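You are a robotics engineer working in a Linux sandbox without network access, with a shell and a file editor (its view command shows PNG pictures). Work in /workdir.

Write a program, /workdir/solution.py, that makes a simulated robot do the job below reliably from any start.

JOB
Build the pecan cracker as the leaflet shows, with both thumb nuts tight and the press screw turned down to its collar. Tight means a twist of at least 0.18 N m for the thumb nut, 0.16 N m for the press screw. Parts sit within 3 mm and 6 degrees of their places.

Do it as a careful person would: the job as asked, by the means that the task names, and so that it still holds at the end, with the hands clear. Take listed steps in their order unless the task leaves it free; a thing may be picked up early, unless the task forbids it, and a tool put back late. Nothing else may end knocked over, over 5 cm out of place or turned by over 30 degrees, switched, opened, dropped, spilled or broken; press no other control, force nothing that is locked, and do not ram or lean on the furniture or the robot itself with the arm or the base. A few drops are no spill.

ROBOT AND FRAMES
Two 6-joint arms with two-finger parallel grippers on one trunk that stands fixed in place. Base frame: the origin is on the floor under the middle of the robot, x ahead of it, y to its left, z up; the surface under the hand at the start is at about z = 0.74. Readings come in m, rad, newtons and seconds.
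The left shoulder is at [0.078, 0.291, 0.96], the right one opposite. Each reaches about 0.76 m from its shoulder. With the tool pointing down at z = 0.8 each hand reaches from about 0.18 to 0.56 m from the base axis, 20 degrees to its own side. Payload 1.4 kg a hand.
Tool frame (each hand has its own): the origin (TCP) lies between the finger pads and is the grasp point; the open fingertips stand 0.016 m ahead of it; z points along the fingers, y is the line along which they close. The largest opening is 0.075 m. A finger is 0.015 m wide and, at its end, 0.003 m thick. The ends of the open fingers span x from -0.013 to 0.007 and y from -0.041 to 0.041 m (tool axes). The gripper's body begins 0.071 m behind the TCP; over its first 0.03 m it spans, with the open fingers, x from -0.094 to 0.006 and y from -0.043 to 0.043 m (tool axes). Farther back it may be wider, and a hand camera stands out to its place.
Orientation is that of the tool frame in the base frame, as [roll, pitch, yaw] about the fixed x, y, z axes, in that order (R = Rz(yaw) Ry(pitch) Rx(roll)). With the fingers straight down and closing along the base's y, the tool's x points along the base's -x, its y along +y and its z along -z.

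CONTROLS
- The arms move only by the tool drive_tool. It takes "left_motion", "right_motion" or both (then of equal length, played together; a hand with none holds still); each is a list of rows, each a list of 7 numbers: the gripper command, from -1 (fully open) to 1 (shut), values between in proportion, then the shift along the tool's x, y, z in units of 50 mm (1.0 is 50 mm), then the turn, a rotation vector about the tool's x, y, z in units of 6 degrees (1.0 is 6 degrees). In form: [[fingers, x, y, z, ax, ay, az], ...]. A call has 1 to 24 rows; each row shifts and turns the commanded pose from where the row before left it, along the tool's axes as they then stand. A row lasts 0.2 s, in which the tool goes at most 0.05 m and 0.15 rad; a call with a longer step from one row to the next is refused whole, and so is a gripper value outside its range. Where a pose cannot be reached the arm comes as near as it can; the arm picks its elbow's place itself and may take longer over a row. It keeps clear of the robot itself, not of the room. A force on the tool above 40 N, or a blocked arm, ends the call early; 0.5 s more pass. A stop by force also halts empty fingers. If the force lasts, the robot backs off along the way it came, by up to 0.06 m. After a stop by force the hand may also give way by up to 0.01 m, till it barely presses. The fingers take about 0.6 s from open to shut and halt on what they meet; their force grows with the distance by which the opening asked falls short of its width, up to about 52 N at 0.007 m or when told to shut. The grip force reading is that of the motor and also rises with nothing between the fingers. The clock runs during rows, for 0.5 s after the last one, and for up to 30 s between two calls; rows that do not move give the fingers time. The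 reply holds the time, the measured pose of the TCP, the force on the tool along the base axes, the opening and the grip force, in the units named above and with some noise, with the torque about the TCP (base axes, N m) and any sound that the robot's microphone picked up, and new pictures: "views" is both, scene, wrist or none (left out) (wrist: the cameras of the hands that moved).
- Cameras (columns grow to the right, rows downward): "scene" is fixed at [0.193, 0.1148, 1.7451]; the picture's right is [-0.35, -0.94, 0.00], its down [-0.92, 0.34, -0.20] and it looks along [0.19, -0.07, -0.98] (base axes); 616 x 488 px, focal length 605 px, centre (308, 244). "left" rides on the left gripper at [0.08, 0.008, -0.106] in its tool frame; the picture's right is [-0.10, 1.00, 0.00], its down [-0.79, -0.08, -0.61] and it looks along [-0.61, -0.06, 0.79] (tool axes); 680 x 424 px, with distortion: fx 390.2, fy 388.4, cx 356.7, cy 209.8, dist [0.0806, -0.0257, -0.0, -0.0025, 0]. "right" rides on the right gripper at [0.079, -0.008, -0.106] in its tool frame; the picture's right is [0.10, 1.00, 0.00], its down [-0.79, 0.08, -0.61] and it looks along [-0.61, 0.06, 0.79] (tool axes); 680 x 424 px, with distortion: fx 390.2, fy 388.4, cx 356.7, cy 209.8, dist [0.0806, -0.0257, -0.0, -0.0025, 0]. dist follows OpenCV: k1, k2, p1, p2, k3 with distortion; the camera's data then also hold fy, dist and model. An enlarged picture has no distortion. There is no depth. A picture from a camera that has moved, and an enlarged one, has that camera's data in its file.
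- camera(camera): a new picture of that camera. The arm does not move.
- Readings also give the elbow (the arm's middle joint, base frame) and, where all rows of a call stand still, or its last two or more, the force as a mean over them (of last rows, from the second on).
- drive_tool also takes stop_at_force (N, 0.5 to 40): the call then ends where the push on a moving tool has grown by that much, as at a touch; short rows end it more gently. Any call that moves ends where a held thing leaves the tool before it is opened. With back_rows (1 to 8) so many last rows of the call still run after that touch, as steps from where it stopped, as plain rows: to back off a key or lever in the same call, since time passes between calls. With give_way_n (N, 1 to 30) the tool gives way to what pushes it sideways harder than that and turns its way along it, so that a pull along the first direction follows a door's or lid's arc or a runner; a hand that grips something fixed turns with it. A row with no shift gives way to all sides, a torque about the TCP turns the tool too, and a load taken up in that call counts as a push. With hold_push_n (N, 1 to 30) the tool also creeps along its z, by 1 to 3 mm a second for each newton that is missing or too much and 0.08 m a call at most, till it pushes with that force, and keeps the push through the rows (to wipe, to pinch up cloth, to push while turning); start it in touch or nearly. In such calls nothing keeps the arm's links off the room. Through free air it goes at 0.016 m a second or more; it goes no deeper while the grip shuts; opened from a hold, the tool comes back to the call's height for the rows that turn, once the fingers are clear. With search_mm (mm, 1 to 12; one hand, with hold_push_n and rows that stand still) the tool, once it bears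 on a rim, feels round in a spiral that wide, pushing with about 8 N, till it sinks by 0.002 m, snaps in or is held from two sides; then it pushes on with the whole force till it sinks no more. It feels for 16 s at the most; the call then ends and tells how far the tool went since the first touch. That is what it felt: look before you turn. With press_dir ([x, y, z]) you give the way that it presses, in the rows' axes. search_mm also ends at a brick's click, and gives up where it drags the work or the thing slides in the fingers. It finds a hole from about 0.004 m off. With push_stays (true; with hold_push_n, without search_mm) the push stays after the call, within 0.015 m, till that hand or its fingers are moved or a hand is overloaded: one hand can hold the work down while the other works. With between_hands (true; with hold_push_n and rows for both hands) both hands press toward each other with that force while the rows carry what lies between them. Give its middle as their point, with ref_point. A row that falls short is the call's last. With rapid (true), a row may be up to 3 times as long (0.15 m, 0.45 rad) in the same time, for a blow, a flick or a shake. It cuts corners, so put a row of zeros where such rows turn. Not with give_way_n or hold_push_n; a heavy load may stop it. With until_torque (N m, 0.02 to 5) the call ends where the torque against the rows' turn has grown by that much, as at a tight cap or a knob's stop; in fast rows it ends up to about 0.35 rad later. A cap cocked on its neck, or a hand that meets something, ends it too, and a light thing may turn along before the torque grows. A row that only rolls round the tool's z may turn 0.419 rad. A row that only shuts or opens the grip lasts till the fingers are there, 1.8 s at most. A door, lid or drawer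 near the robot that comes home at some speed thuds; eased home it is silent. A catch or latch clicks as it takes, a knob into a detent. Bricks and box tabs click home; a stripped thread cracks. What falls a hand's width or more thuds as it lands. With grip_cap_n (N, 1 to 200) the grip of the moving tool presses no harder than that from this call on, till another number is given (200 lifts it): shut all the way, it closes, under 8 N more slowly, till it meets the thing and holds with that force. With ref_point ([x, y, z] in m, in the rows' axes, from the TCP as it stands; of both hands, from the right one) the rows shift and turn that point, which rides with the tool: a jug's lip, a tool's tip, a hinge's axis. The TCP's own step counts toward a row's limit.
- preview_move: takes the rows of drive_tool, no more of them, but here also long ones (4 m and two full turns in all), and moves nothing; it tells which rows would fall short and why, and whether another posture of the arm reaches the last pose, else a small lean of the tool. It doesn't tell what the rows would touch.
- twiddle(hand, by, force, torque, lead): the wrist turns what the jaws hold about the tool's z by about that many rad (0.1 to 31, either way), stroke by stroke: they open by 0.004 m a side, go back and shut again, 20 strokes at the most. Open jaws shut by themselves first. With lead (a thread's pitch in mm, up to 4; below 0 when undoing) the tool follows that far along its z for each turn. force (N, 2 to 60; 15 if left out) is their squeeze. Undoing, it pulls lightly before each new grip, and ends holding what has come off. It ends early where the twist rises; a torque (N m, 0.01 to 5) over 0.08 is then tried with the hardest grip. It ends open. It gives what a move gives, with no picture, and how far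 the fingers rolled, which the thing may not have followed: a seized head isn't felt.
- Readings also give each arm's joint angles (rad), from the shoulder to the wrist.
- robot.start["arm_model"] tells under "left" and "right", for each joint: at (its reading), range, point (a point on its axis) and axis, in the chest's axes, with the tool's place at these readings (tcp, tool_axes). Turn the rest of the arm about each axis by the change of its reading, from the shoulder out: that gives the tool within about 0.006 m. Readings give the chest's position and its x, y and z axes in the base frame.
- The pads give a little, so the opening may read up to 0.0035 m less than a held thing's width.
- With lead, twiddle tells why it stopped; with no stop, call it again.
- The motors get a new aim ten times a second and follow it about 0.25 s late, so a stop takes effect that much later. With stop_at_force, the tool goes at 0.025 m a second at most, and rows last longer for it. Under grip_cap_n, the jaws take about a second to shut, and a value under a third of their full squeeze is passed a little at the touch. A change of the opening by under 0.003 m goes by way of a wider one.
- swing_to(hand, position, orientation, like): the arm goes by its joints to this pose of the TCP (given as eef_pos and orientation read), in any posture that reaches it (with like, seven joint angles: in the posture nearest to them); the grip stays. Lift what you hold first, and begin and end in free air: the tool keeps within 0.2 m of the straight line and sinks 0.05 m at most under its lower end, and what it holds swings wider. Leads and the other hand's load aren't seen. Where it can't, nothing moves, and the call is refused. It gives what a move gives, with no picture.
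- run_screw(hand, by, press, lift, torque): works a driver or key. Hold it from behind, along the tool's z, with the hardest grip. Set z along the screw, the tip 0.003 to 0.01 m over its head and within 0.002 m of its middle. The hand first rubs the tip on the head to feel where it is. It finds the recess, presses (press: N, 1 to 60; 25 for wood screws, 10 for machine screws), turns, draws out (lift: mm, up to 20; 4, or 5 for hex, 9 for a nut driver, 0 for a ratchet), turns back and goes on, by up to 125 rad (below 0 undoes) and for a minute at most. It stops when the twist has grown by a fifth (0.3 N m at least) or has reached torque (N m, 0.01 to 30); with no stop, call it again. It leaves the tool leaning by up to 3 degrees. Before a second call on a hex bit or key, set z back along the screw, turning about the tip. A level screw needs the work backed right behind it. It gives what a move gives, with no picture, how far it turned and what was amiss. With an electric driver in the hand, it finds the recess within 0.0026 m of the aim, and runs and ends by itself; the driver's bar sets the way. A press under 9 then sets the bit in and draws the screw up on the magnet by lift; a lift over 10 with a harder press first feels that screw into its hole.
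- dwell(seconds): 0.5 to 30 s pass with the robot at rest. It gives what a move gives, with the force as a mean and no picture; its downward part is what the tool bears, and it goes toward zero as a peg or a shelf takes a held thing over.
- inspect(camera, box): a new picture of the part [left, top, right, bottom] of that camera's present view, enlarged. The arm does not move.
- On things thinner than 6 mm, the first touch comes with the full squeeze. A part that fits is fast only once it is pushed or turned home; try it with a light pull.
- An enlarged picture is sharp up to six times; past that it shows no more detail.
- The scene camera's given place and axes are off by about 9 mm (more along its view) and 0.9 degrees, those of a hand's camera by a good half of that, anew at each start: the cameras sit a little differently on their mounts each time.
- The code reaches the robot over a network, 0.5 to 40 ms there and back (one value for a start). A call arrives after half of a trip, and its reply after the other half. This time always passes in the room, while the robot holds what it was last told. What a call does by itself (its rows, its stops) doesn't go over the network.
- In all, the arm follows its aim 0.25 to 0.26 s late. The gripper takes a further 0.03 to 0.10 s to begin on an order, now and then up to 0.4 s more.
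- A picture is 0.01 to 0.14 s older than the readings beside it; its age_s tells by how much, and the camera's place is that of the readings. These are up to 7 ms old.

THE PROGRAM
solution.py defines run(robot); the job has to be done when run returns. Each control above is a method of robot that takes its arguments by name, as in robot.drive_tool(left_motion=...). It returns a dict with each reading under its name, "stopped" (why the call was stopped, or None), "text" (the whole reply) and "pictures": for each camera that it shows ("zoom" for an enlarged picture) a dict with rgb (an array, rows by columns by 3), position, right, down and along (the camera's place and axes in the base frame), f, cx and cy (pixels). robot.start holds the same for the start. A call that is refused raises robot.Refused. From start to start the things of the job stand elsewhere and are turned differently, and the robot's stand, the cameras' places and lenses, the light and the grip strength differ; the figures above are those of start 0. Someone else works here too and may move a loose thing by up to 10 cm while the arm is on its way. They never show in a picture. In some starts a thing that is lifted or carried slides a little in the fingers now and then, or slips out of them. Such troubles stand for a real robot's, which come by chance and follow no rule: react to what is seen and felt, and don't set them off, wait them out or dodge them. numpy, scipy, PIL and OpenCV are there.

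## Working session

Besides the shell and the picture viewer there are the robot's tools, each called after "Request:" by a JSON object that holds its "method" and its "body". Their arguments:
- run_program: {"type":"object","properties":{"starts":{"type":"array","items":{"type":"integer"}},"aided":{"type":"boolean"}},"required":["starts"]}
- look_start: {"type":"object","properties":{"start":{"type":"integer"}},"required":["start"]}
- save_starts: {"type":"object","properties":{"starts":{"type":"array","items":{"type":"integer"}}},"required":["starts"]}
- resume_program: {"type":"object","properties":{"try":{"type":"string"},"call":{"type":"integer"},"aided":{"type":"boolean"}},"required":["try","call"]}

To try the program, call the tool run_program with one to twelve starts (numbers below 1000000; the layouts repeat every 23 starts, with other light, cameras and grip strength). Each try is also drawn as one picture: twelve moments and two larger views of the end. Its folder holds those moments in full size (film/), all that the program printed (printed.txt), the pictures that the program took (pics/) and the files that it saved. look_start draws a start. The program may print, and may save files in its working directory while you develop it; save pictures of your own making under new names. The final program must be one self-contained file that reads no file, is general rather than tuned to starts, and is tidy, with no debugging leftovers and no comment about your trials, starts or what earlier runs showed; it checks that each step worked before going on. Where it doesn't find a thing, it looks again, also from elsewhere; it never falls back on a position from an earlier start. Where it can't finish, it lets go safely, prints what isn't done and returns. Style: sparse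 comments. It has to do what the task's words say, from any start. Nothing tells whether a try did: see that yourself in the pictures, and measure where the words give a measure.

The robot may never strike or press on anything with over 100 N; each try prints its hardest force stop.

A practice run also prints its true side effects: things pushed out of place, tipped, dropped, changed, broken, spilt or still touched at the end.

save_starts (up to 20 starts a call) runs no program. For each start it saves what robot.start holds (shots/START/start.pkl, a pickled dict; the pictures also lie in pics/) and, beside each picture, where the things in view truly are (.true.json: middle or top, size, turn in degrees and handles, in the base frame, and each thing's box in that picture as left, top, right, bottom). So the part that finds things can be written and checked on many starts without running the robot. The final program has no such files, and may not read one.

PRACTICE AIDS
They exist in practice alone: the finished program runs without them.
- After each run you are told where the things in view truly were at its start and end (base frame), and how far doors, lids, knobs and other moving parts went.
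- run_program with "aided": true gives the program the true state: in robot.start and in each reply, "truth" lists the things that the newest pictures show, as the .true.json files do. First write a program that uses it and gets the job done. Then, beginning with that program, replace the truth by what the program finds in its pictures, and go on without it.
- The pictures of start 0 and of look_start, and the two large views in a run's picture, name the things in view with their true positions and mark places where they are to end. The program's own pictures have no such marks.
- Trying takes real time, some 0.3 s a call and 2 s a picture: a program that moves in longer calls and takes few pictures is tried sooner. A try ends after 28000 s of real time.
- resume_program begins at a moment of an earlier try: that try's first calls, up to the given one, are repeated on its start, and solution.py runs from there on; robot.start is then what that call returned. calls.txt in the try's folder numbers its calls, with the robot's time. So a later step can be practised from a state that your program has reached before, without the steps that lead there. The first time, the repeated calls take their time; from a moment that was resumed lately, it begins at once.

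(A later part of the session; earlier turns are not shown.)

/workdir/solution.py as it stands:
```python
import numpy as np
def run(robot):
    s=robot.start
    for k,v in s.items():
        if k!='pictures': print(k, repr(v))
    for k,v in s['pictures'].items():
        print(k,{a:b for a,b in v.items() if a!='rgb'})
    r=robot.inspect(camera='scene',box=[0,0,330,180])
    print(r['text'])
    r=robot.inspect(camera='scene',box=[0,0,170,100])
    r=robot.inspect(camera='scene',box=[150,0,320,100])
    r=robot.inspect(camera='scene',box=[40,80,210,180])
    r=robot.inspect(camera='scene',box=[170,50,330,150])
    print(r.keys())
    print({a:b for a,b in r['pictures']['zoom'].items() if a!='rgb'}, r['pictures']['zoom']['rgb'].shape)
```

View /tmp/m0.png

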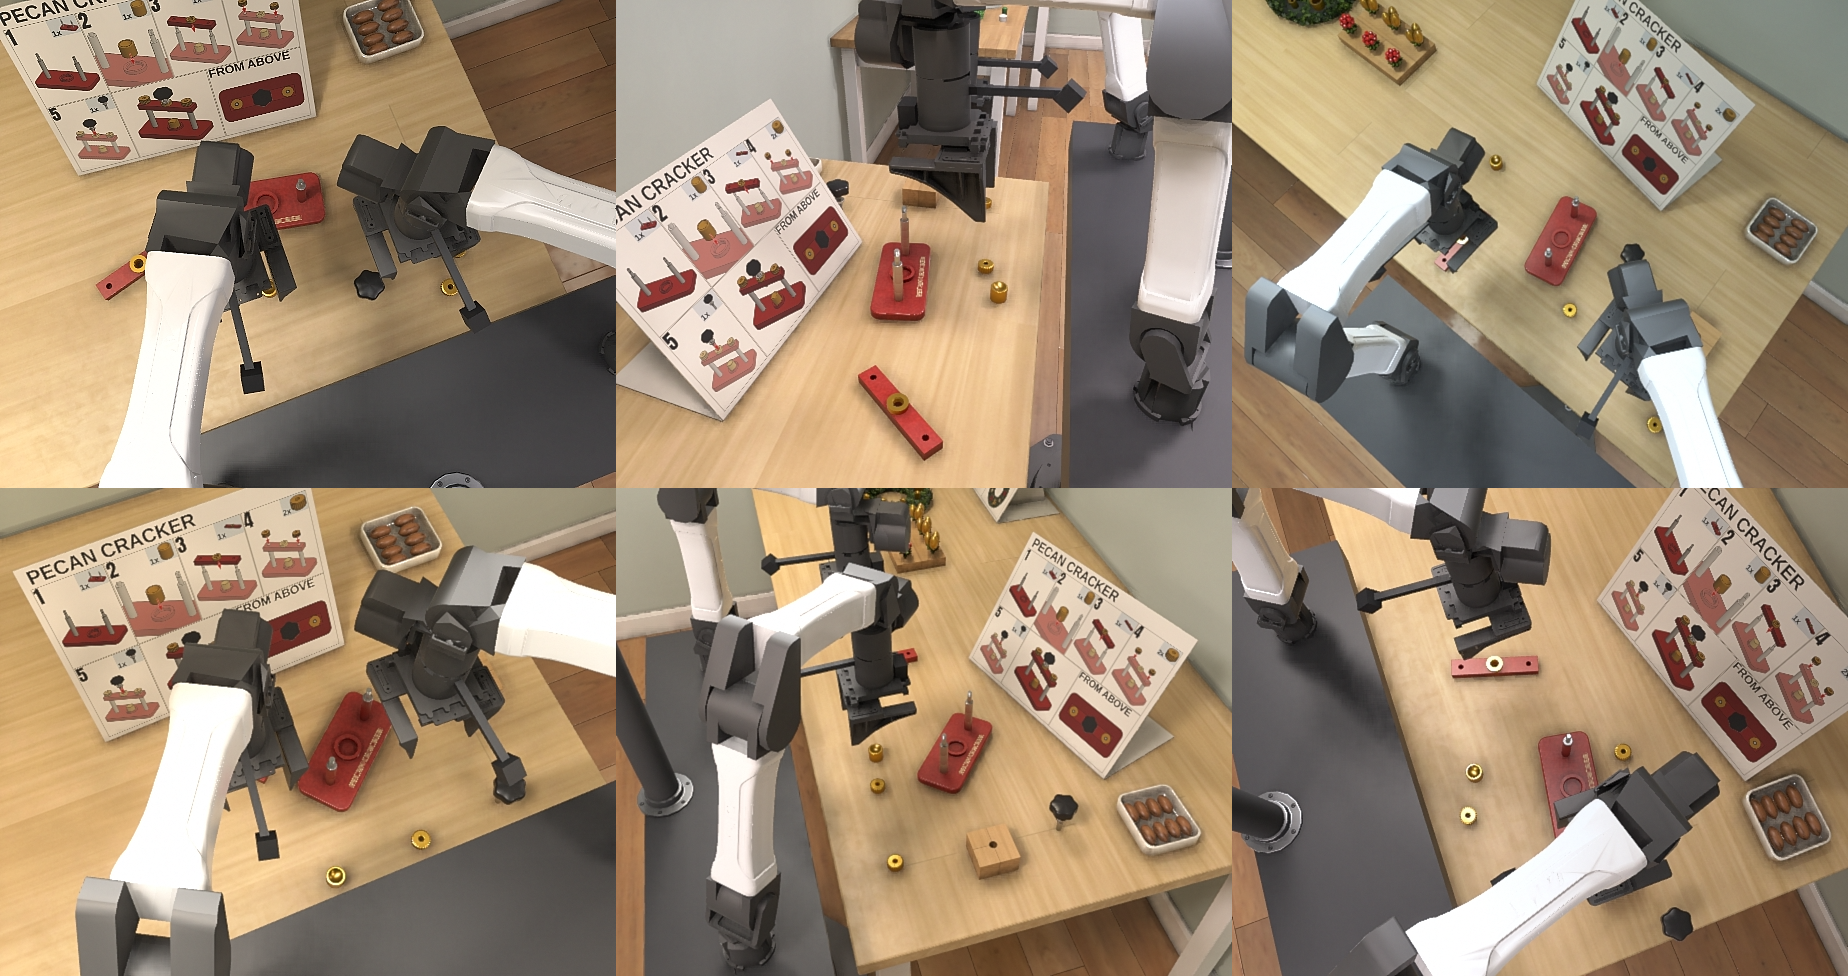

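View /tmp/m1.png

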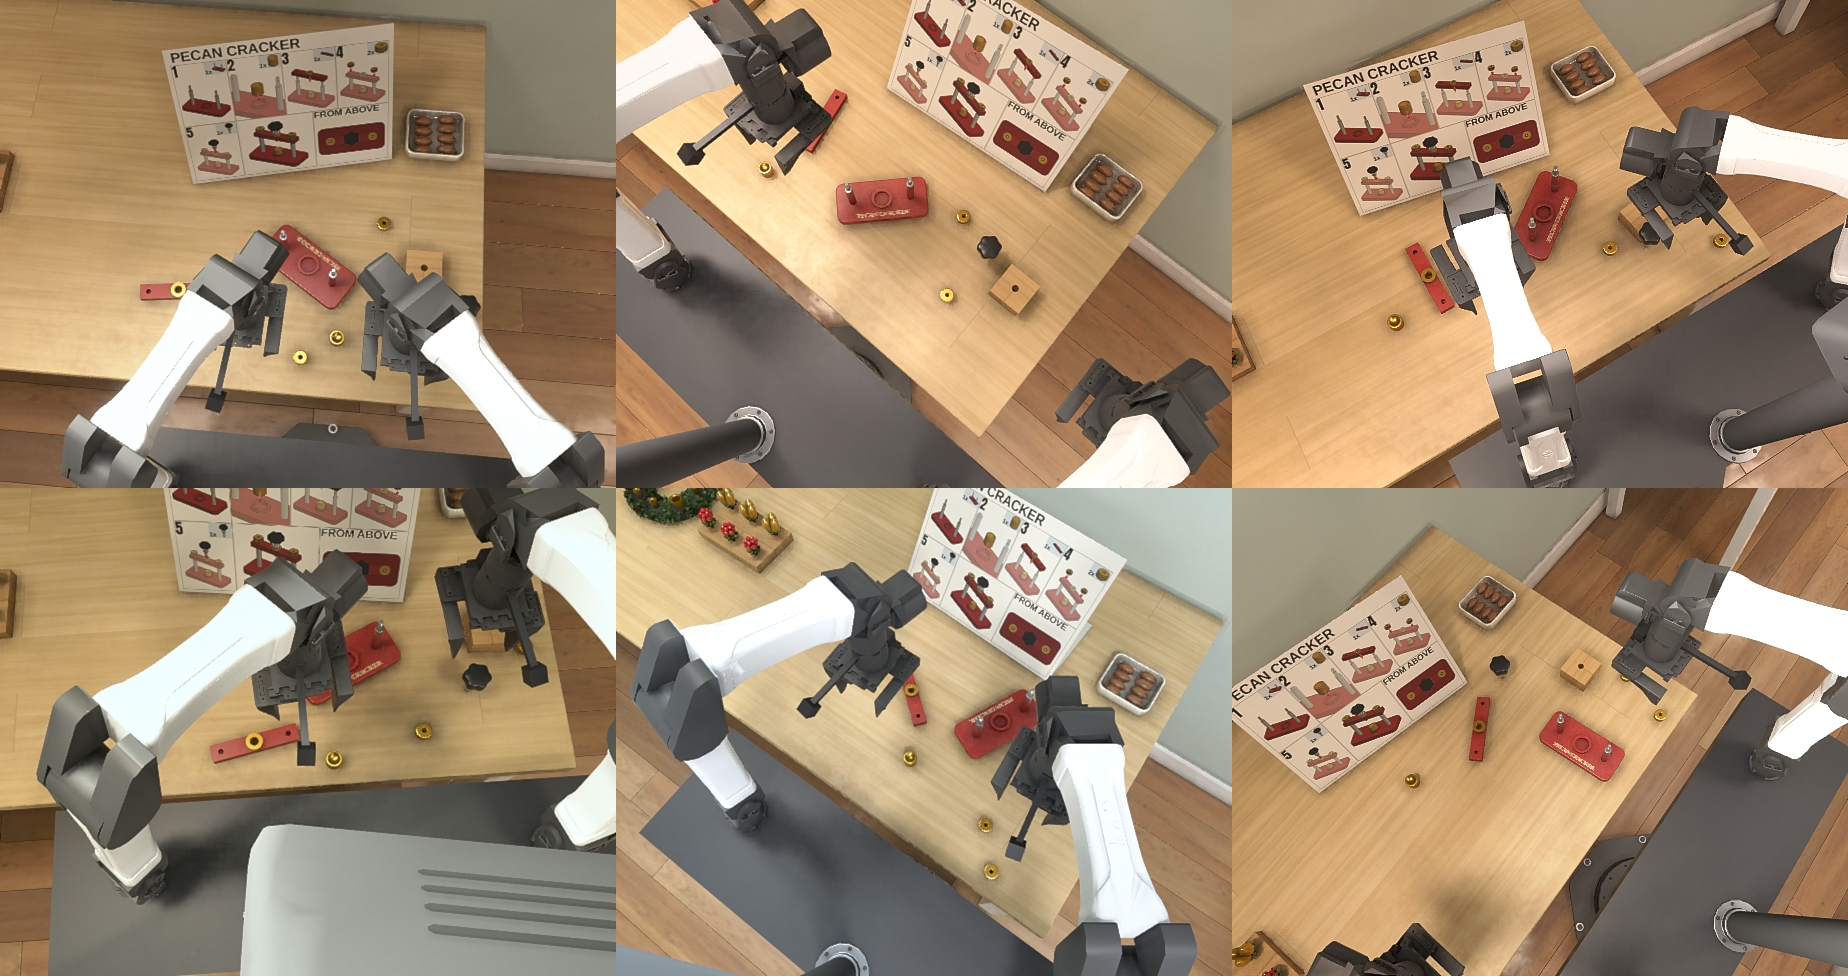

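```bash
mkdir -p /workdir/dev; cd /workdir/dev; cat > kin0.py <<'E'
import pickle, numpy as np
from scipy.spatial.transform import Rotation as Rot
np.set_printoptions(precision=4, suppress=True, linewidth=160)
def zero_model(m):
    at=np.array(m['at']); P=np.array(m['point']); A=np.array(m['axis'])
    R=np.eye(3); t=np.zeros(3); out=[]
    for i in [0,1,3,4,5,6]:
        a=A[i]/np.linalg.norm(A[i])
        out.append((R@P[i]+t, R@a))
        dq=(np.pi/2 if i in(3,5) else 0)-at[i]
        Ri=Rot.from_rotvec(a*dq).as_matrix()
        t=t+R@(P[i]-Ri@P[i]); R=R@Ri
    return out, R@np.array(m['tcp'])+t, R@np.array(m['tool_axes']).T
for s in [0,1,7]:
    d=pickle.load(open(f'../shots/{s}/start.pkl','rb'))
    for h in ['left','right']:
        o,p,R=zero_model(d['arm_model'][h])
        print(s,h,'tcp',p,R.ravel())
        if s==0:
            for a in o: print('   ',a)
            print(d['arm_model'][h]['range'])
    for c in ['left','right']:
        pc=d['pictures'][c]; Rt=Rot.from_euler('xyz',d[c+'_orientation']).as_matrix()
        print(c, Rt.T@(pc['position']-d[c+'_eef_pos']), Rt.T@pc['right'],Rt.T@pc['along'], pc['f'],pc['fy'],pc['cx'],pc['cy'],pc['dist'])
print(d.keys())
E
python3 kin0.py
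```

```text
0 left tcp [0.5653 0.3    0.2801] [ 0.  0.  1.  0.  1. -0. -1. -0.  0.]
    (array([ 0.06  ,  0.3   , -0.0409]), array([ 0.,  0., -1.]))
    (array([0.08, 0.3 , 0.  ]), array([0., 1., 0.]))
    (array([0.08 , 0.3  , 0.264]), array([ 0.,  1., -0.]))
    (array([0.325 , 0.2999, 0.324 ]), array([ 0.,  1., -0.]))
    (array([0.399 , 0.3   , 0.3635]), array([-0.,  0.,  1.]))
    (array([0.4343, 0.2999, 0.324 ]), array([-1.,  0., -0.]))
[[-2.58309, 3.01942], [-1.53589, 2.05949], [0.0, 0.0], [0.03491, 3.05433], [-1.53589, 1.53589], [0.03491, 3.10669], [-2.05949, 2.05949]]
0 right tcp [ 0.5653 -0.3     0.28  ] [-0.0001 -0.      1.      0.0001  1.      0.0001 -1.      0.0001 -0.    ]
    (array([ 0.06  , -0.3   , -0.0409]), array([0., 0., 1.]))
    (array([ 0.08, -0.3 ,  0.  ]), array([0., 1., 0.]))
    (array([ 0.08 , -0.3  ,  0.264]), array([0., 1., 0.]))
    (array([ 0.325, -0.3  ,  0.324]), array([ 0.,  1., -0.]))
    (array([ 0.399 , -0.3   ,  0.3635]), array([-0.0001,  0.    , -1.    ]))
    (array([ 0.4343, -0.3   ,  0.324 ]), array([ 1.    ,  0.0001, -0.    ]))
[[-2.58309, 3.01942], [-1.53589, 2.05949], [0.0, 0.0], [0.03491, 3.05433], [-1.53589, 1.53589], [0.03491, 3.10669], [-2.05949, 2.05949]]
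left [ 0.0794  0.0071 -0.1063] [-0.0976  0.9953 -0.0006] [-0.6075 -0.0592  0.7922] 390.2 388.4 356.7 209.8 [ 0.0806 -0.0257 -0.     -0.0025  0.    ]
right [ 0.0787 -0.0073 -0.1077] [ 0.098   0.9952 -0.0007] [-0.6068  0.0603  0.7925] 390.2 388.4 356.7 209.8 [ 0.0806 -0.0257 -0.     -0.0025  0.    ]
1 left tcp [0.5652 0.3    0.2801] [ 0.      0.      1.      0.0001  1.     -0.     -1.      0.      0.    ]
1 right tcp [ 0.5653 -0.3001  0.28  ] [ 0.0001  0.0002  1.      0.0001  1.     -0.0002 -1.      0.      0.    ]
left [ 0.0787  0.007  -0.1062] [-0.0975  0.9952 -0.0001] [-0.6091 -0.0597  0.7909] 390.2 388.4 356.7 209.8 [ 0.0806 -0.0257 -0.     -0.0025  0.    ]
right [ 0.0781 -0.0065 -0.1079] [0.0975 0.9953 0.0007] [-0.6076  0.0589  0.7921] 390.2 388.4 356.7 209.8 [ 0.0806 -0.0257 -0.     -0.0025  0.    ]
7 left tcp [0.5653 0.3    0.28  ] [-0.0001 -0.      1.      0.      1.      0.0001 -1.      0.0001 -0.    ]
7 right tcp [ 0.5653 -0.3     0.28  ] [-0.     -0.      1.      0.      1.      0.0001 -1.      0.     -0.    ]
left [ 0.0793  0.0072 -0.1061] [-0.0967  0.9953  0.0015] [-0.6089 -0.0603  0.7909] 390.2 388.4 356.7 209.8 [ 0.0806 -0.0257 -0.     -0.0025  0.    ]
right [ 0.0775 -0.0077 -0.106 ] [ 0.0984  0.9952 -0.001 ] [-0.6083  0.0608  0.7913] 390.2 388.4 356.7 209.8 [ 0.0806 -0.0257 -0.     -0.0025  0.    ]
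dict_keys(['stopped', 'text', 'clock', 'left_eef_pos', 'left_orientation', 'left_contact_force', 'left_torque', 'left_gripper_width', 'left_gripper_force', 'left_joint angles', 'left_elbow', 'right_eef_pos', 'right_orientation', 'right_contact_force', 'right_torque', 'right_gripper_width', 'right_gripper_force', 'right_joint angles', 'right_elbow', 'chest position', 'chest axes', 'pictures', 'arm_model'])
```

```bash
cd /workdir/dev; cat > lib0.py <<'E'
import pickle, time, math
import numpy as np, cv2
from scipy.spatial.transform import Rotation as Rot
from scipy.optimize import least_squares
np.set_printoptions(precision=4, suppress=True, linewidth=170)
IDX=[0,1,3,4,5,6]
def rotv(v): return Rot.from_rotvec(v).as_matrix()
def logr(R): return Rot.from_matrix(R).as_rotvec()
def rz(a): return rotv([0,0,a])
DOWN=np.diag([-1.,1,-1])
class Chain:
    def __init__(s,m,chest):
        s.at=np.array(m['at'])[IDX]; s.P=np.array(m['point'])[IDX]+chest
        A=np.array(m['axis'])[IDX]; s.A=A/np.linalg.norm(A,axis=1)[:,None]
        s.lim=np.array(m['range'])[IDX]
        s.p0=np.array(m['tcp'])+chest; u,_,v=np.linalg.svd(np.array(m['tool_axes']).T); s.R0=u@v
        s.K=[np.array([[0,-a[2],a[1]],[a[2],0,-a[0]],[-a[1],a[0],0]]) for a in s.A]
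    def fk(s,q,full=False):
        R=np.eye(3); t=np.zeros(3); ax=[]; pt=[]
        for i in range(6):
            ax.append(R@s.A[i]); pt.append(R@s.P[i]+t)
            d=q[i]-s.at[i]; K=s.K[i]
            Ri=np.eye(3)+math.sin(d)*K+(1-math.cos(d))*K@K
            t=t+R@(s.P[i]-Ri@s.P[i]); R=R@Ri
        p=R@s.p0+t; R=R@s.R0
        if full: return p,R,np.array(ax),np.array(pt)
        return p,R
    def jac(s,q):
        p,R,ax,pt=s.fk(q,True)
        return np.vstack([np.cross(ax,p-pt).T,ax.T])
    def ik(s,p,R,q0,margin=0.0,n=40):
        q=np.array(q0,float)
        for _ in range(n):
            pp,RR,ax,pt=s.fk(q,True)
            e=np.r_[p-pp,0.2*logr(R@RR.T)]
            if np.linalg.norm(e)<1e-5: break
            J=np.vstack([np.cross(ax,pp-pt).T,0.2*ax.T])
            dq=np.linalg.solve(J.T@J+1e-5*np.eye(6),J.T@e)
            dq*=min(1,0.5/np.abs(dq).max())
            q=np.clip(q+dq,s.lim[:,0]+margin,s.lim[:,1]-margin)
        return q,np.linalg.norm(e)
def pose(r,h): return np.array(r[h+'_eef_pos']),Rot.from_euler('xyz',r[h+'_orientation']).as_matrix()
def joints(r,h): return np.array(r[h+'_joint angles'])[IDX]
E
cat > ws.py <<'E'
from lib0 import *
d=pickle.load(open('../shots/0/start.pkl','rb'))
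C=Chain(d['arm_model']['left'],np.array([0,0,.96]))
q0=joints(d,'left')
print(C.fk(q0),pose(d,'left'))
for z in [0.755,0.80,0.85,0.90,0.95,1.0,1.05]:
    print('z',z)
    for yaw in [0,45,90,110]:
        ok=[r for r in np.arange(0.05,0.65,0.01) if C.ik(np.array([.06+r,.3,z]),rz(np.radians(yaw))@DOWN,[0,.3,1.5,1.3,1.57,-np.radians(yaw)*0],0.03)[1]<1e-4]
        print('   yaw',yaw,(round(min(ok),2),round(max(ok),2)) if ok else None,end='')
    print()
for z in [0.755,0.80,0.85]:
  for tilt in [10,20,30,45]:
    ok=[r for r in np.arange(0.05,0.8,0.01) if C.ik(np.array([.06+r,.3,z]),rotv([0,-np.radians(tilt),0])@DOWN,[0,.3,1.5,1.3,1.57,0],0.03)[1]<1e-4]
    print(z,'tilt',tilt,min(ok),max(ok))
E
python3 ws.py
```

```text
(array([0.2916, 0.166 , 0.995 ]), array([[-0.9999,  0.012 ,  0.0087],
       [ 0.0121,  0.9999,  0.0093],
       [-0.0086,  0.0094, -0.9999]])) (array([0.292 , 0.1656, 0.995 ]), array([[-0.9999,  0.0135,  0.0091],
       [ 0.0136,  0.9999,  0.0085],
       [-0.009 ,  0.0086, -0.9999]]))
z 0.755
   yaw 0 (np.float64(0.07), np.float64(0.49))   yaw 45 (np.float64(0.07), np.float64(0.5))   yaw 90 (np.float64(0.1), np.float64(0.53))   yaw 110 (np.float64(0.12), np.float64(0.54))
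z 0.8
   yaw 0 (np.float64(0.05), np.float64(0.48))   yaw 45 (np.float64(0.05), np.float64(0.49))   yaw 90 (np.float64(0.05), np.float64(0.52))   yaw 110 (np.float64(0.07), np.float64(0.54))
z 0.85
   yaw 0 (np.float64(0.05), np.float64(0.47))   yaw 45 (np.float64(0.05), np.float64(0.48))   yaw 90 (np.float64(0.05), np.float64(0.51))   yaw 110 (np.float64(0.05), np.float64(0.53))
z 0.9
   yaw 0 (np.float64(0.05), np.float64(0.45))   yaw 45 (np.float64(0.05), np.float64(0.46))   yaw 90 (np.float64(0.05), np.float64(0.49))   yaw 110 (np.float64(0.05), np.float64(0.5))
z 0.95
   yaw 0 (np.float64(0.05), np.float64(0.41))   yaw 45 (np.float64(0.05), np.float64(0.42))   yaw 90 (np.float64(0.07), np.float64(0.45))   yaw 110 (np.float64(0.09), np.float64(0.46))
z 1.0
   yaw 0 (np.float64(0.11), np.float64(0.34))   yaw 45 (np.float64(0.12), np.float64(0.35))   yaw 90 (np.float64(0.15), np.float64(0.38))   yaw 110 (np.float64(0.16), np.float64(0.39))
z 1.05
   yaw 0 None   yaw 45 None   yaw 90 None   yaw 110 None
0.755 tilt 10 0.11000000000000001 0.5300000000000001
0.755 tilt 20 0.15000000000000002 0.5700000000000002
0.755 tilt 30 0.2 0.6100000000000001
0.755 tilt 45 0.26000000000000006 0.6700000000000002
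0.8 tilt 10 0.060000000000000005 0.5200000000000001
0.8 tilt 20 0.11000000000000001 0.5700000000000002
0.8 tilt 30 0.17000000000000004 0.6100000000000001
0.8 tilt 45 0.25000000000000006 0.6700000000000002
0.85 tilt 10 0.05 0.5100000000000001
0.85 tilt 20 0.05 0.5600000000000002
0.85 tilt 30 0.07 0.6000000000000002
0.85 tilt 45 0.14 0.6600000000000001
```

```bash
cd /workdir/dev; cat > lib1.py <<'E'
LOG=[]
def strip(r):
    return {k:v for k,v in r.items() if k not in('pictures',)}
class Dev:
    def __init__(s,robot):
        s.robot=robot; s.r=robot.start; s.n=0
        s.grip={'left':-1,'right':-1}
    def call(s,name,**kw):
        r=getattr(s.robot,name)(**kw); s.n+=1
        if 'left_eef_pos' in r or 'right_eef_pos' in r: s.r={**s.r,**r}
        LOG.append((name,kw,strip(r),{k:{a:b for a,b in v.items() if a!='rgb'} for k,v in r.get('pictures',{}).items()}))
        return r
    def rows(s,p0,R0,p1,R1,g,v=0.03,w=0.12,n=None):
        rv=logr(R0.T@R1); d=p1-p0
        n=n or max(1,int(np.ceil(max(np.linalg.norm(d)/v,np.linalg.norm(rv)/w))))
        out=[]
        for i in range(n):
            Ri=R0@rotv(rv*i/n)
            out.append([g,*(Ri.T@d/n/0.05),*(rv/n/np.radians(6))])
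        return [[float(x) for x in r] for r in out]
    def go(s,h,p,R,v=0.03,w=0.12,still=0,**kw):
        p0,R0=pose(s.r,h)
        rows=s.rows(p0,R0,np.array(p),R,s.grip[h],v,w)+[[s.grip[h],0,0,0,0,0,0]]*still
        while rows:
            r=s.call('drive_tool',**{h+'_motion':rows[:24]},**kw); rows=rows[24:]
        return r
    def show(s,h,tag=''):
        r=s.r
        print(s.n,tag,'t',r['clock'],r[h+'_eef_pos'],r[h+'_orientation'],'F',r[h+'_contact_force'],'T',r[h+'_torque'],'w',r[h+'_gripper_width'],r[h+'_gripper_force'],'q',r[h+'_joint angles'],r.get('stopped'))
def save():
    pickle.dump(LOG,open('log.pkl','wb'))
E
cat > e1.py <<'E'
def run(robot):
    D=Dev(robot); h='left'
    D.show(h)
    Z=[[-1,0,0,0,0,0,0]]
    for i in range(2):
        r=D.call('drive_tool',left_motion=Z); D.show(h,'zero')
    print(r['text'])
    for k in range(3):
        D.call('drive_tool',left_motion=[[-1,0,0,.4,0,0,0]]*2); D.show(h,'z+40')
    for k in range(2):
        D.call('drive_tool',left_motion=Z); D.show(h,'zero')
    for ax in range(3):
      for sg in (1,-1):
        for k in range(5):
            row=[-1,0,0,0,0,0,0]; row[1+ax]=0.02*sg
            D.call('drive_tool',left_motion=[row]); D.show(h,f'ax{ax} {sg}mm')
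    for k in range(2):
        D.call('drive_tool',left_motion=[[-1,0,0,-.4,0,0,0]]*2); D.show(h,'z-40')
    r=D.call('swing_to',hand='right',position=[0.25,-0.42,0.97],orientation=[3.1416,0,3.1416]); D.show('right')
    print(r['text'])
    for p in ([0.337,0.141,0.82],[0.448,0.326,0.82]):
        D.go(h,[p[0],p[1],0.93],DOWN); D.go(h,p,DOWN,views='wrist'); D.show(h,str(p))
        D.call('inspect',camera='left',box=[150,0,450,190])
        D.go(h,[p[0],p[1],0.93],DOWN)
    D.go(h,[0.40,0.11,0.93],DOWN,views='wrist'); D.show(h)
    D.go(h,[0.46,0.11,0.90],DOWN,views='wrist'); D.show(h)
    D.go(h,[0.25,0.42,0.97],DOWN,views='both'); D.show(h)
    save()
E
cat > mk.sh <<'E'
#!/bin/bash
cd /workdir/dev; cat "$@" > ../solution.py
E
chmod +x mk.sh; ./mk.sh lib0.py lib1.py e1.py
```

```text
(no output)
```

Request:
{"method": "run_program", "body": {"starts": [0], "aided": true}}

```text
start 0: the program ran to its end; ended at 46 s after 51 calls; force stops 0; side effects: none; picture: runs/003_start0/film.png
truly, at the start (base frame, m): cracker base middle [0.471, 0.098, 0.798], turned -101.0 degrees; anvil cup middle [0.337, 0.141, 0.753], turned 105.0 degrees; cracker bridge middle [0.448, 0.326, 0.752], turned 106.0 degrees; thumb nut middle [0.237, -0.135, 0.748], turned -167.0 degrees; thumb nut middle [0.29, -0.171, 0.748], turned -50.0 degrees; press screw middle [0.28, -0.006, 0.777], turned 147.0 degrees; oak block middle [0.405, -0.19, 0.76], turned -90.0 degrees; cracker leaflet middle [0.709, 0.162, 0.873], turned -96.0 degrees
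truly, at the end (base frame, m): cracker base middle [0.471, 0.098, 0.798], turned -101.0 degrees; anvil cup middle [0.337, 0.141, 0.753], turned 105.0 degrees; cracker bridge middle [0.448, 0.326, 0.752], turned 106.0 degrees; thumb nut middle [0.237, -0.135, 0.748], turned -167.0 degrees; thumb nut middle [0.29, -0.171, 0.748], turned -50.0 degrees; press screw middle [0.28, -0.006, 0.777], turned 147.0 degrees; oak block middle [0.405, -0.19, 0.76], turned -90.0 degrees; berry sprig middle [0.488, 0.706, 0.786], turned -90.0 degrees; gilded pecan sprig middle [0.562, 0.706, 0.786], turned -90.0 degrees
583, 0.443] None
36 ax2 -1mm t 26.4 [0.2931, 0.1671, 0.8762] [3.136, 0.017, 3.131] F [-1.2, 0.3, 0.3] T [0.0, 0.03, 0.0] w 0.075 0.0 q [0.456, 0.204, 0.0, 2.021, 0.904, 1.583, 0.443] None
37 ax2 -1mm t 27.1 [0.293, 0.1672, 0.8762] [3.136, 0.016, 3.131] F [-2.9, 0.5, -0.4] T [0.01, -0.05, 0.0] w 0.075 0.0 q [0.456, 0.204, 0.0, 2.021, 0.904, 1.583, 0.443] None
38 z-40 t 28.0 [0.295, 0.1663, 0.9059] [3.131, 0.005, 3.13] F [-0.8, 0.0, -1.7] T [-0.01, -0.07, 0.01] w 0.075 0.1 q [0.456, 0.183, 0.0, 1.922, 1.037, 1.583, 0.443] None
39 z-40 t 28.9 [0.2956, 0.1664, 0.9459] [3.131, 0.007, 3.128] F [0.3, 0.4, -2.4] T [-0.03, -0.05, -0.1] w 0.075 0.0 q [0.454, 0.152, 0.0, 1.798, 1.19, 1.583, 0.442] None
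40  t 30.5 [0.2531, -0.4225, 0.9698] [-3.121, -0.007, 3.1] F [4.5, -1.6, 1.0] T [-0.09, -0.01, -0.02] w 0.0748 0.1 q [-0.468, -0.016, 0.0, 1.883, 1.274, 1.593, -0.426] None
clock: 30.5
left_eef_pos: [0.2915, 0.1681, 0.9468]
left_orientation: [3.124, -0.009, 3.128]
left_contact_force: [0.2, 0.2, -2.8]
left_torque: [-0.06, -0.03, -0.09]
left_gripper_width: 0.075
left_gripper_force: 0.0
left_joint angles: [0.456, 0.152, 0.0, 1.796, 1.21, 1.583, 0.442]
left_elbow: [0.1148, 0.2743, 1.2193]
right_eef_pos: [0.2531, -0.4225, 0.9698]
right_orientation: [-3.121, -0.007, 3.1]
right_contact_force: [4.5, -1.6, 1.0]
right_torque: [-0.09, -0.01, -0.02]
right_gripper_width: 0.0748
right_gripper_force: 0.1
right_joint angles: [-0.468, -0.016, 0.0, 1.883, 1.274, 1.593, -0.426]
right_elbow: [0.0773, -0.3063, 1.2238]
chest position: [-0.0001, 0.0001, 0.9602]
chest axes: [[1.0, -0.0001, 0.0], [0.0001, 1.0, 0.0], [0.0, 0.0, 1.0]]
42 [0.337, 0.141, 0.82] t 32.8 [0.3463, 0.1366, 0.8269] [-3.14, 0.016, 3.14] F [0.7, 0.1, 1.3] T [0.06, 0.04, -0.11] w 0.075 0.1 q [0.463, 0.496, 0.0, 1.833, 0.799, 1.576, 0.461] None
46 [0.448, 0.326, 0.82] t 37.8 [0.4423, 0.3259, 0.8264] [-3.138, -0.023, 3.131] F [0.6, -0.3, 2.2] T [0.05, 0.09, 0.05] w 0.075 0.0 q [-0.061, 0.735, 0.0, 1.443, 0.988, 1.569, -0.07] None
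49  t 41.2 [0.3957, 0.1109, 0.9421] [-3.124, 0.01, 3.114] F [-4.8, 2.3, -2.2] T [0.05, -0.06, -0.07] w 0.075 0.0 q [0.461, 0.597, 0.0, 1.196, 1.332, 1.559, 0.431] None
50  t 42.4 [0.4602, 0.1054, 0.9063] [-3.128, 0.017, -3.11] F [-8.7, 2.7, -1.4] T [-0.06, -0.03, 0.07] w 0.075 0.1 q [0.408, 0.908, 0.0, 0.808, 1.407, 1.566, 0.44] None
51  t 45.5 [0.2614, 0.4248, 0.9764] [3.126, -0.011, -3.117] F [4.2, 1.9, 2.2] T [-0.03, -0.11, 0.07] w 0.075 0.1 q [-0.463, 0.017, 0.0, 1.826, 1.304, 1.59, -0.438] None
```

```bash
cd /workdir; d=$(ls -d runs/* | tail -1); ls $d $d/pics; cat $d/printed.txt | cut -c1-260
```

```text
runs/003_start0:
calls.txt
film
film.png
log.pkl
pics
printed.txt
solution.py

runs/003_start0/pics:
000_left.json
000_left.png
000_right.json
000_right.png
000_scene.json
000_scene.png
047_left.json
047_left.png
049_zoom.json
049_zoom.png
052_left.json
052_left.png
053_zoom.json
053_zoom.png
056_left.json
056_left.png
057_left.json
057_left.png
058_left.json
058_left.png
058_scene.json
058_scene.png
0  t 0.0 [0.292, 0.1656, 0.995] [3.133, 0.009, 3.128] F [-0.2, 0.4, 0.6] T [0.03, 0.0, 0.01] w 0.075 0.1 q [0.461, 0.129, 0.0, 1.627, 1.382, 1.583, 0.449] None
1 zero t 0.8 [0.292, 0.1656, 0.995] [3.133, 0.009, 3.128] F [-0.7, -0.2, -0.2] T [0.01, -0.02, 0.05] w 0.075 0.0 q [0.461, 0.129, 0.0, 1.627, 1.381, 1.583, 0.449] None
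2 zero t 1.5 [0.292, 0.1656, 0.995] [3.133, 0.009, 3.128] F [-0.2, 0.1, 0.2] T [0.01, 0.05, 0.01] w 0.075 0.1 q [0.461, 0.129, 0.0, 1.627, 1.381, 1.583, 0.449] None
clock: 1.5
left_eef_pos: [0.292, 0.1656, 0.995]
left_orientation: [3.133, 0.009, 3.128]
left_contact_force: [-0.2, 0.1, 0.2]
left_mean force: [-0.11, -0.37, -0.05]
left_torque: [0.01, 0.05, 0.01]
left_gripper_width: 0.075
left_gripper_force: 0.1
left_joint angles: [0.461, 0.129, 0.0, 1.627, 1.381, 1.583, 0.449]
left_elbow: [0.1095, 0.2743, 1.2216]
right_eef_pos: [0.2685, -0.0545, 0.9628]
right_orientation: [-3.131, 0.012, -3.125]
right_contact_force: [-0.1, -0.2, 0.0]
right_mean force: [0.07, 0.32, -0.1]
right_torque: [0.02, -0.02, 0.01]
right_gripper_width: 0.0748
right_gripper_force: 0.0
right_joint angles: [0.78, 0.309, 0.0, 1.534, 1.299, 1.587, 0.764]
right_elbow: [0.1311, -0.2315, 1.2115]
left joints allow a turn about the tool's z of: [2.618, -1.571]
chest position: [-0.0001, 0.0001, 0.9602]
chest axes: [[1.0, 0.0, 0.0], [0.0, 1.0, 0.0], [0.0, 0.0, 1.0]]
3 z+40 t 2.4 [0.2883, 0.1673, 0.96] [3.126, -0.004, 3.13] F [1.3, -1.1, 2.1] T [0.03, 0.08, 0.01] w 0.075 0.0 q [0.463, 0.129, 0.0, 1.768, 1.255, 1.583, 0.45] None
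4 z+40 t 3.3 [0.2896, 0.1666, 0.9222] [3.131, 0.005, 3.131] F [0.3, -0.3, 1.9] T [0.01, 0.02, 0.03] w 0.075 0.1 q [0.463, 0.148, 0.0, 1.897, 1.096, 1.583, 0.45] None
5 z+40 t 4.2 [0.2898, 0.1661, 0.882] [3.129, 0.004, 3.131] F [-0.7, -1.1, 1.6] T [0.02, 0.05, 0.05] w 0.075 0.1 q [0.463, 0.199, 0.0, 2.004, 0.941, 1.583, 0.452] None
6 zero t 5.0 [0.2934, 0.1645, 0.8815] [3.138, 0.019, 3.131] F [-0.1, -0.3, 1.8] T [0.05, 0.06, 0.06] w 0.075 0.0 q [0.463, 0.199, 0.0, 2.004, 0.923, 1.583, 0.452] None
7 zero t 5.7 [0.2933, 0.1646, 0.8815] [3.138, 0.019, 3.131] F [0.7, -1.3, 2.1] T [0.05, 0.03, 0.04] w 0.075 0.0 q [0.463, 0.199, 0.0, 2.005, 0.923, 1.583, 0.452] None
8 ax0 1mm t 6.4 [0.2927, 0.1645, 0.8808] [3.136, 0.018, 3.131] F [0.3, -1.6, 1.4] T [0.02, 0.05, 0.03] w 0.075 0.1 q [0.463, 0.199, 0.0, 2.007, 0.922, 1.583, 0.452] None
9 ax0 1mm t 7.1 [0.2927, 0.1645, 0.8808] [3.136, 0.018, 3.131] F [0.7, -1.2, 1.6] T [0.06, 0.05, 0.06] w 0.075 0.1 q [0.463, 0.199, 0.0, 2.007, 0.922, 1.583, 0.452] None
10 ax0 1mm t 7.8 [0.2906, 0.1655, 0.8789] [3.134, 0.012, 3.131] F [1.5, -1.1, 1.1] T [0.03, 0.05, 0.06] w 0.075 0.0 q [0.464, 0.197, 0.0, 2.016, 0.92, 1.583, 0.452] None
11 ax0 1mm t 8.5 [0.2906, 0.1655, 0.8789] [3.134, 0.012, 3.131] F [2.1, -0.8, 1.3] T [0.03, 0.07, 0.02] w 0.075 0.0 q [0.464, 0.197, 0.0, 2.016, 0.918, 1.583, 0.452] None
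12 ax0 1mm t 9.2 [0.2892, 0.1655, 0.8783] [3.133, 0.01, 3.129] F [2.0, -1.5, 0.8] T [0.03, 0.04, 0.01] w 0.075 0.1 q [0.466, 0.197, 0.0, 2.021, 0.918, 1.583, 0.452] None
13 ax0 -1mm t 9.9 [0.2894, 0.1658, 0.8782] [3.133, 0.01, 3.129] F [0.8, -1.0, 1.8] T [0.0, 0.04, 0.01] w 0.075 0.1 q [0.464, 0.197, 0.0, 2.021, 0.918, 1.583, 0.452] None
14 ax0 -1mm t 10.7 [0.2894, 0.166, 0.8782] [3.133, 0.01, 3.131] F [-0.6, -0.4, 1.1] T [-0.01, 0.07, 0.0] w 0.075 0.0 q [0.464, 0.199, 0.0, 2.021, 0.918, 1.583, 0.452] None
15 ax0 -1mm t 11.4 [0.2896, 0.1661, 0.8782] [3.133, 0.01, 3.131] F [-0.8, -0.4, 1.6] T [0.02, 0.04, 0.02] w 0.075 0.1 q [0.463, 0.199, 0.0, 2.021, 0.918, 1.583, 0.452] None
16 ax0 -1mm t 12.1 [0.2896, 0.1661, 0.8782] [3.133, 0.01, 3.131] F [-1.3, 0.0, 0.8] T [0.03, 0.01, 0.03] w 0.075 0.1 q [0.463, 0.199, 0.0, 2.021, 0.918, 1.583, 0.452] None
17 ax0 -1mm t 12.8 [0.2897, 0.1662, 0.8781] [3.133, 0.008, 3.131] F [-3.3, 0.2, 0.5] T [-0.01, 0.03, 0.06] w 0.075 0.0 q [0.463, 0.199, 0.0, 2.021, 0.918, 1.583, 0.452] None
18 ax1 1mm t 13.5 [0.2897, 0.1663, 0.8781] [3.133, 0.008, 3.131] F [-2.8, 0.7, 0.4] T [0.01, 0.04, 0.09] w 0.075 0.0 q [0.463, 0.199, 0.0, 2.021, 0.918, 1.583, 0.452] None
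19 ax1 1mm t 14.2 [0.29, 0.1669, 0.8781] [3.133, 0.01, 3.133] F [-2.8, -0.1, 1.6] T [0.01, 0.03, 0.05] w 0.075 0.1 q [0.461, 0.199, 0.0, 2.021, 0.918, 1.583, 0.45] None
20 ax1 1mm t 14.9 [0.2908, 0.1683, 0.8779] [3.133, 0.008, 3.133] F [-1.7, -0.1, 1.1] T [0.03, 0.05, 0.08] w 0.075 0.0 q [0.456, 0.199, 0.0, 2.021, 0.918, 1.583, 0.447] None
21 ax1 1mm t 15.7 [0.2909, 0.1684, 0.8779] [3.133, 0.008, 3.133] F [-2.2, 0.2, 0.8] T [0.02, 0.06, 0.04] w 0.075 0.0 q [0.454, 0.199, 0.0, 2.021, 0.918, 1.583, 0.447] None
22 ax1 1mm t 16.4 [0.2911, 0.169, 0.8778] [3.133, 0.008, 3.133] F [-1.8, -2.5, 1.1] T [0.0, 0.07, 0.09] w 0.075 0.1 q [0.452, 0.199, 0.0, 2.021, 0.918, 1.583, 0.443] None
23 ax1 -1mm t 17.1 [0.2912, 0.1692, 0.8777] [3.133, 0.008, 3.133] F [-1.2, -0.9, 1.3] T [0.01, 0.07, 0.05] w 0.075 0.1 q [0.452, 0.199, 0.0, 2.021, 0.918, 1.583, 0.443] None
24 ax1 -1mm t 17.8 [0.2912, 0.1692, 0.8777] [3.133, 0.008, 3.133] F [-1.1, -0.3, 1.1] T [0.03, 0.02, 0.04] w 0.075 0.0 q [0.452, 0.199, 0.0, 2.021, 0.918, 1.583, 0.443] None
25 ax1 -1mm t 18.5 [0.2911, 0.1689, 0.8777] [3.133, 0.008, 3.133] F [-1.5, 0.8, 0.6] T [0.05, 0.03, 0.02] w 0.075 0.2 q [0.452, 0.199, 0.0, 2.021, 0.918, 1.583, 0.443] None
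26 ax1 -1mm t 19.2 [0.2908, 0.1685, 0.8778] [3.133, 0.008, 3.131] F [-1.2, 0.4, 0.2] T [0.04, 0.03, -0.01] w 0.075 0.0 q [0.456, 0.199, 0.0, 2.021, 0.918, 1.583, 0.443] None
27 ax1 -1mm t 20.0 [0.2907, 0.1682, 0.8778] [3.133, 0.008, 3.129] F [-2.6, 1.9, 0.9] T [0.05, 0.05, -0.03] w 0.075 0.1 q [0.456, 0.199, 0.0, 2.021, 0.918, 1.583, 0.443] None
28 ax2 1mm t 20.7 [0.2907, 0.1681, 0.8778] [3.133, 0.008, 3.129] F [-2.0, 1.6, 0.2] T [0.03, 0.0, -0.02] w 0.075 0.1 q [0.456, 0.199, 0.0, 2.019, 0.918, 1.583, 0.443] None
29 ax2 1mm t 21.4 [0.2914, 0.1681, 0.8774] [3.133, 0.01, 3.131] F [-2.2, 1.0, 1.5] T [0.01, 0.04, -0.02] w 0.075 0.0 q [0.456, 0.201, 0.0, 2.019, 0.915, 1.583, 0.443] None
30 ax2 1mm t 22.1 [0.2918, 0.1675, 0.8768] [3.134, 0.012, 3.129] F [-1.6, 1.2, 0.6] T [0.04, 0.05, 0.0] w 0.075 0.2 q [0.456, 0.202, 0.0, 2.019, 0.911, 1.583, 0.445] None
31 ax2 1mm t 22.8 [0.2924, 0.1674, 0.8768] [3.134, 0.014, 3.131] F [-2.1, 0.3, 1.4] T [0.02, 0.03, 0.02] w 0.075 0.1 q [0.456, 0.202, 0.0, 2.021, 0.908, 1.583, 0.443] None
32 ax2 1mm t 23.5 [0.293, 0.1672, 0.8761] [3.136, 0.016, 3.131] F [-0.7, -0.2, 1.4] T [0.01, 0.06, 0.02] w 0.075 0.0 q [0.456, 0.204, 0.0, 2.021, 0.904, 1.583, 0.443] None
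33 ax2 -1mm t 24.2 [0.2934, 0.167, 0.876] [3.136, 0.017, 3.131] F [-2.0, 0.9, 0.5] T [0.04, 0.07, 0.04] w 0.075 0.1 q [0.456, 0.204, 0.0, 2.021, 0.902, 1.583, 0.443] None
34 ax2 -1mm t 25.0 [0.2933, 0.167, 0.8761] [3.136, 0.017, 3.131] F [-1.0, -0.8, 1.3] T [0.02, 0.02, 0.03] w 0.075 0.0 q [0.456, 0.204, 0.0, 2.021, 0.902, 1.583, 0.443] None
35 ax2 -1mm t 25.7 [0.2932, 0.167, 0.8761] [3.136, 0.017, 3.131] F [-0.8, 0.2, -0.3] T [-0.03, -0.01, 0.01] w 0.075 0.1 q [0.456, 0.204, 0.0, 2.021, 0.902, 1.583, 0.443] None
36 ax2 -1mm t 26.4 [0.2931, 0.1671, 0.8762] [3.136, 0.017, 3.131] F [-1.2, 0.3, 0.3] T [0.0, 0.03, 0.0] w 0.075 0.0 q [0.456, 0.204, 0.0, 2.021, 0.904, 1.583, 0.443] None
37 ax2 -1mm t 27.1 [0.293, 0.1672, 0.8762] [3.136, 0.016, 3.131] F [-2.9, 0.5, -0.4] T [0.01, -0.05, 0.0] w 0.075 0.0 q [0.456, 0.204, 0.0, 2.021, 0.904, 1.583, 0.443] None
38 z-40 t 28.0 [0.295, 0.1663, 0.9059] [3.131, 0.005, 3.13] F [-0.8, 0.0, -1.7] T [-0.01, -0.07, 0.01] w 0.075 0.1 q [0.456, 0.183, 0.0, 1.922, 1.037, 1.583, 0.443] None
39 z-40 t 28.9 [0.2956, 0.1664, 0.9459] [3.131, 0.007, 3.128] F [0.3, 0.4, -2.4] T [-0.03, -0.05, -0.1] w 0.075 0.0 q [0.454, 0.152, 0.0, 1.798, 1.19, 1.583, 0.442] None
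40  t 30.5 [0.2531, -0.4225, 0.9698] [-3.121, -0.007, 3.1] F [4.5, -1.6, 1.0] T [-0.09, -0.01, -0.02] w 0.0748 0.1 q [-0.468, -0.016, 0.0, 1.883, 1.274, 1.593, -0.426] None
clock: 30.5
left_eef_pos: [0.2915, 0.1681, 0.9468]
left_orientation: [3.124, -0.009, 3.128]
left_contact_force: [0.2, 0.2, -2.8]
left_torque: [-0.06, -0.03, -0.09]
left_gripper_width: 0.075
left_gripper_force: 0.0
left_joint angles: [0.456, 0.152, 0.0, 1.796, 1.21, 1.583, 0.442]
left_elbow: [0.1148, 0.2743, 1.2193]
right_eef_pos: [0.2531, -0.4225, 0.9698]
right_orientation: [-3.121, -0.007, 3.1]
right_contact_force: [4.5, -1.6, 1.0]
right_torque: [-0.09, -0.01, -0.02]
right_gripper_width: 0.0748
right_gripper_force: 0.1
right_joint angles: [-0.468, -0.016, 0.0, 1.883, 1.274, 1.593, -0.426]
right_elbow: [0.0773, -0.3063, 1.2238]
chest position: [-0.0001, 0.0001, 0.9602]
chest axes: [[1.0, -0.0001, 0.0], [0.0001, 1.0, 0.0], [0.0, 0.0, 1.0]]
42 [0.337, 0.141, 0.82] t 32.8 [0.3463, 0.1366, 0.8269] [-3.14, 0.016, 3.14] F [0.7, 0.1, 1.3] T [0.06, 0.04, -0.11] w 0.075 0.1 q [0.463, 0.496, 0.0, 1.833, 0.799, 1.576, 0.461] None
46 [0.448, 0.326, 0.82] t 37.8 [0.4423, 0.3259, 0.8264] [-3.138, -0.023, 3.131] F [0.6, -0.3, 2.2] T [0.05, 0.09, 0.05] w 0.075 0.0 q [-0.061, 0.735, 0.0, 1.443, 0.988, 1.569, -0.07] None
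49  t 41.2 [0.3957, 0.1109, 0.9421] [-3.124, 0.01, 3.114] F [-4.8, 2.3, -2.2] T [0.05, -0.06, -0.07] w 0.075 0.0 q [0.461, 0.597, 0.0, 1.196, 1.332, 1.559, 0.431] None
50  t 42.4 [0.4602, 0.1054, 0.9063] [-3.128, 0.017, -3.11] F [-8.7, 2.7, -1.4] T [-0.06, -0.03, 0.07] w 0.075 0.1 q [0.408, 0.908, 0.0, 0.808, 1.407, 1.566, 0.44] None
51  t 45.5 [0.2614, 0.4248, 0.9764] [3.126, -0.011, -3.117] F [4.2, 1.9, 2.2] T [-0.03, -0.11, 0.07] w 0.075 0.1 q [-0.463, 0.017, 0.0, 1.826, 1.304, 1.59, -0.438] None
```

```bash
cd /workdir; cat > dev/mont.py <<'E'
import sys
from PIL import Image, ImageDraw
out=sys.argv[1]; cols=int(sys.argv[2]); sc=float(sys.argv[3]); fs=sys.argv[4:]
ims=[Image.open(f).convert('RGB') for f in fs]
w=int(max(i.width for i in ims)*sc); h=int(max(i.height for i in ims)*sc)
rows=(len(ims)+cols-1)//cols
M=Image.new('RGB',(w*cols,h*rows))
for k,(i,f) in enumerate(zip(ims,fs)):
    i=i.resize((int(i.width*sc),int(i.height*sc)),Image.LANCZOS) if sc!=1 else i
    ImageDraw.Draw(i).text((3,3),f.split('/')[-1],fill=(0,255,255))
    M.paste(i,(k%cols*w,k//cols*h))
M.save(out)
E
cd runs/003_start0/pics; python3 /workdir/dev/mont.py /tmp/a.png 2 1 047_left.png 049_zoom.png 052_left.png 053_zoom.png 056_left.png 057_left.png; cat ../calls.txt | cut -c1-150 | tail -22; cat 049_zoom.json
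```

```text
30 22.1 s drive_tool
31 22.8 s drive_tool
32 23.5 s drive_tool
33 24.2 s drive_tool
34 25.0 s drive_tool
35 25.7 s drive_tool
36 26.4 s drive_tool
37 27.1 s drive_tool
38 28.0 s drive_tool
39 28.9 s drive_tool
40 30.5 s swing_to
41 31.4 s drive_tool
42 32.8 s drive_tool
43 32.8 s inspect
44 34.1 s drive_tool
45 36.3 s drive_tool
46 37.8 s drive_tool
47 37.8 s inspect
48 39.1 s drive_tool
49 41.2 s drive_tool
50 42.4 s drive_tool
51 45.5 s drive_tool
{"position": [0.2659, 0.1439, 0.9314], "right": [0.0994, 0.995, -0.0005], "down": [0.7772, -0.0773, 0.6244], "along": [0.6213, -0.0626, -0.7811], "f": 885.0, "cx": 463.4, "cy": 467.4, "age_s": 0.076}
```

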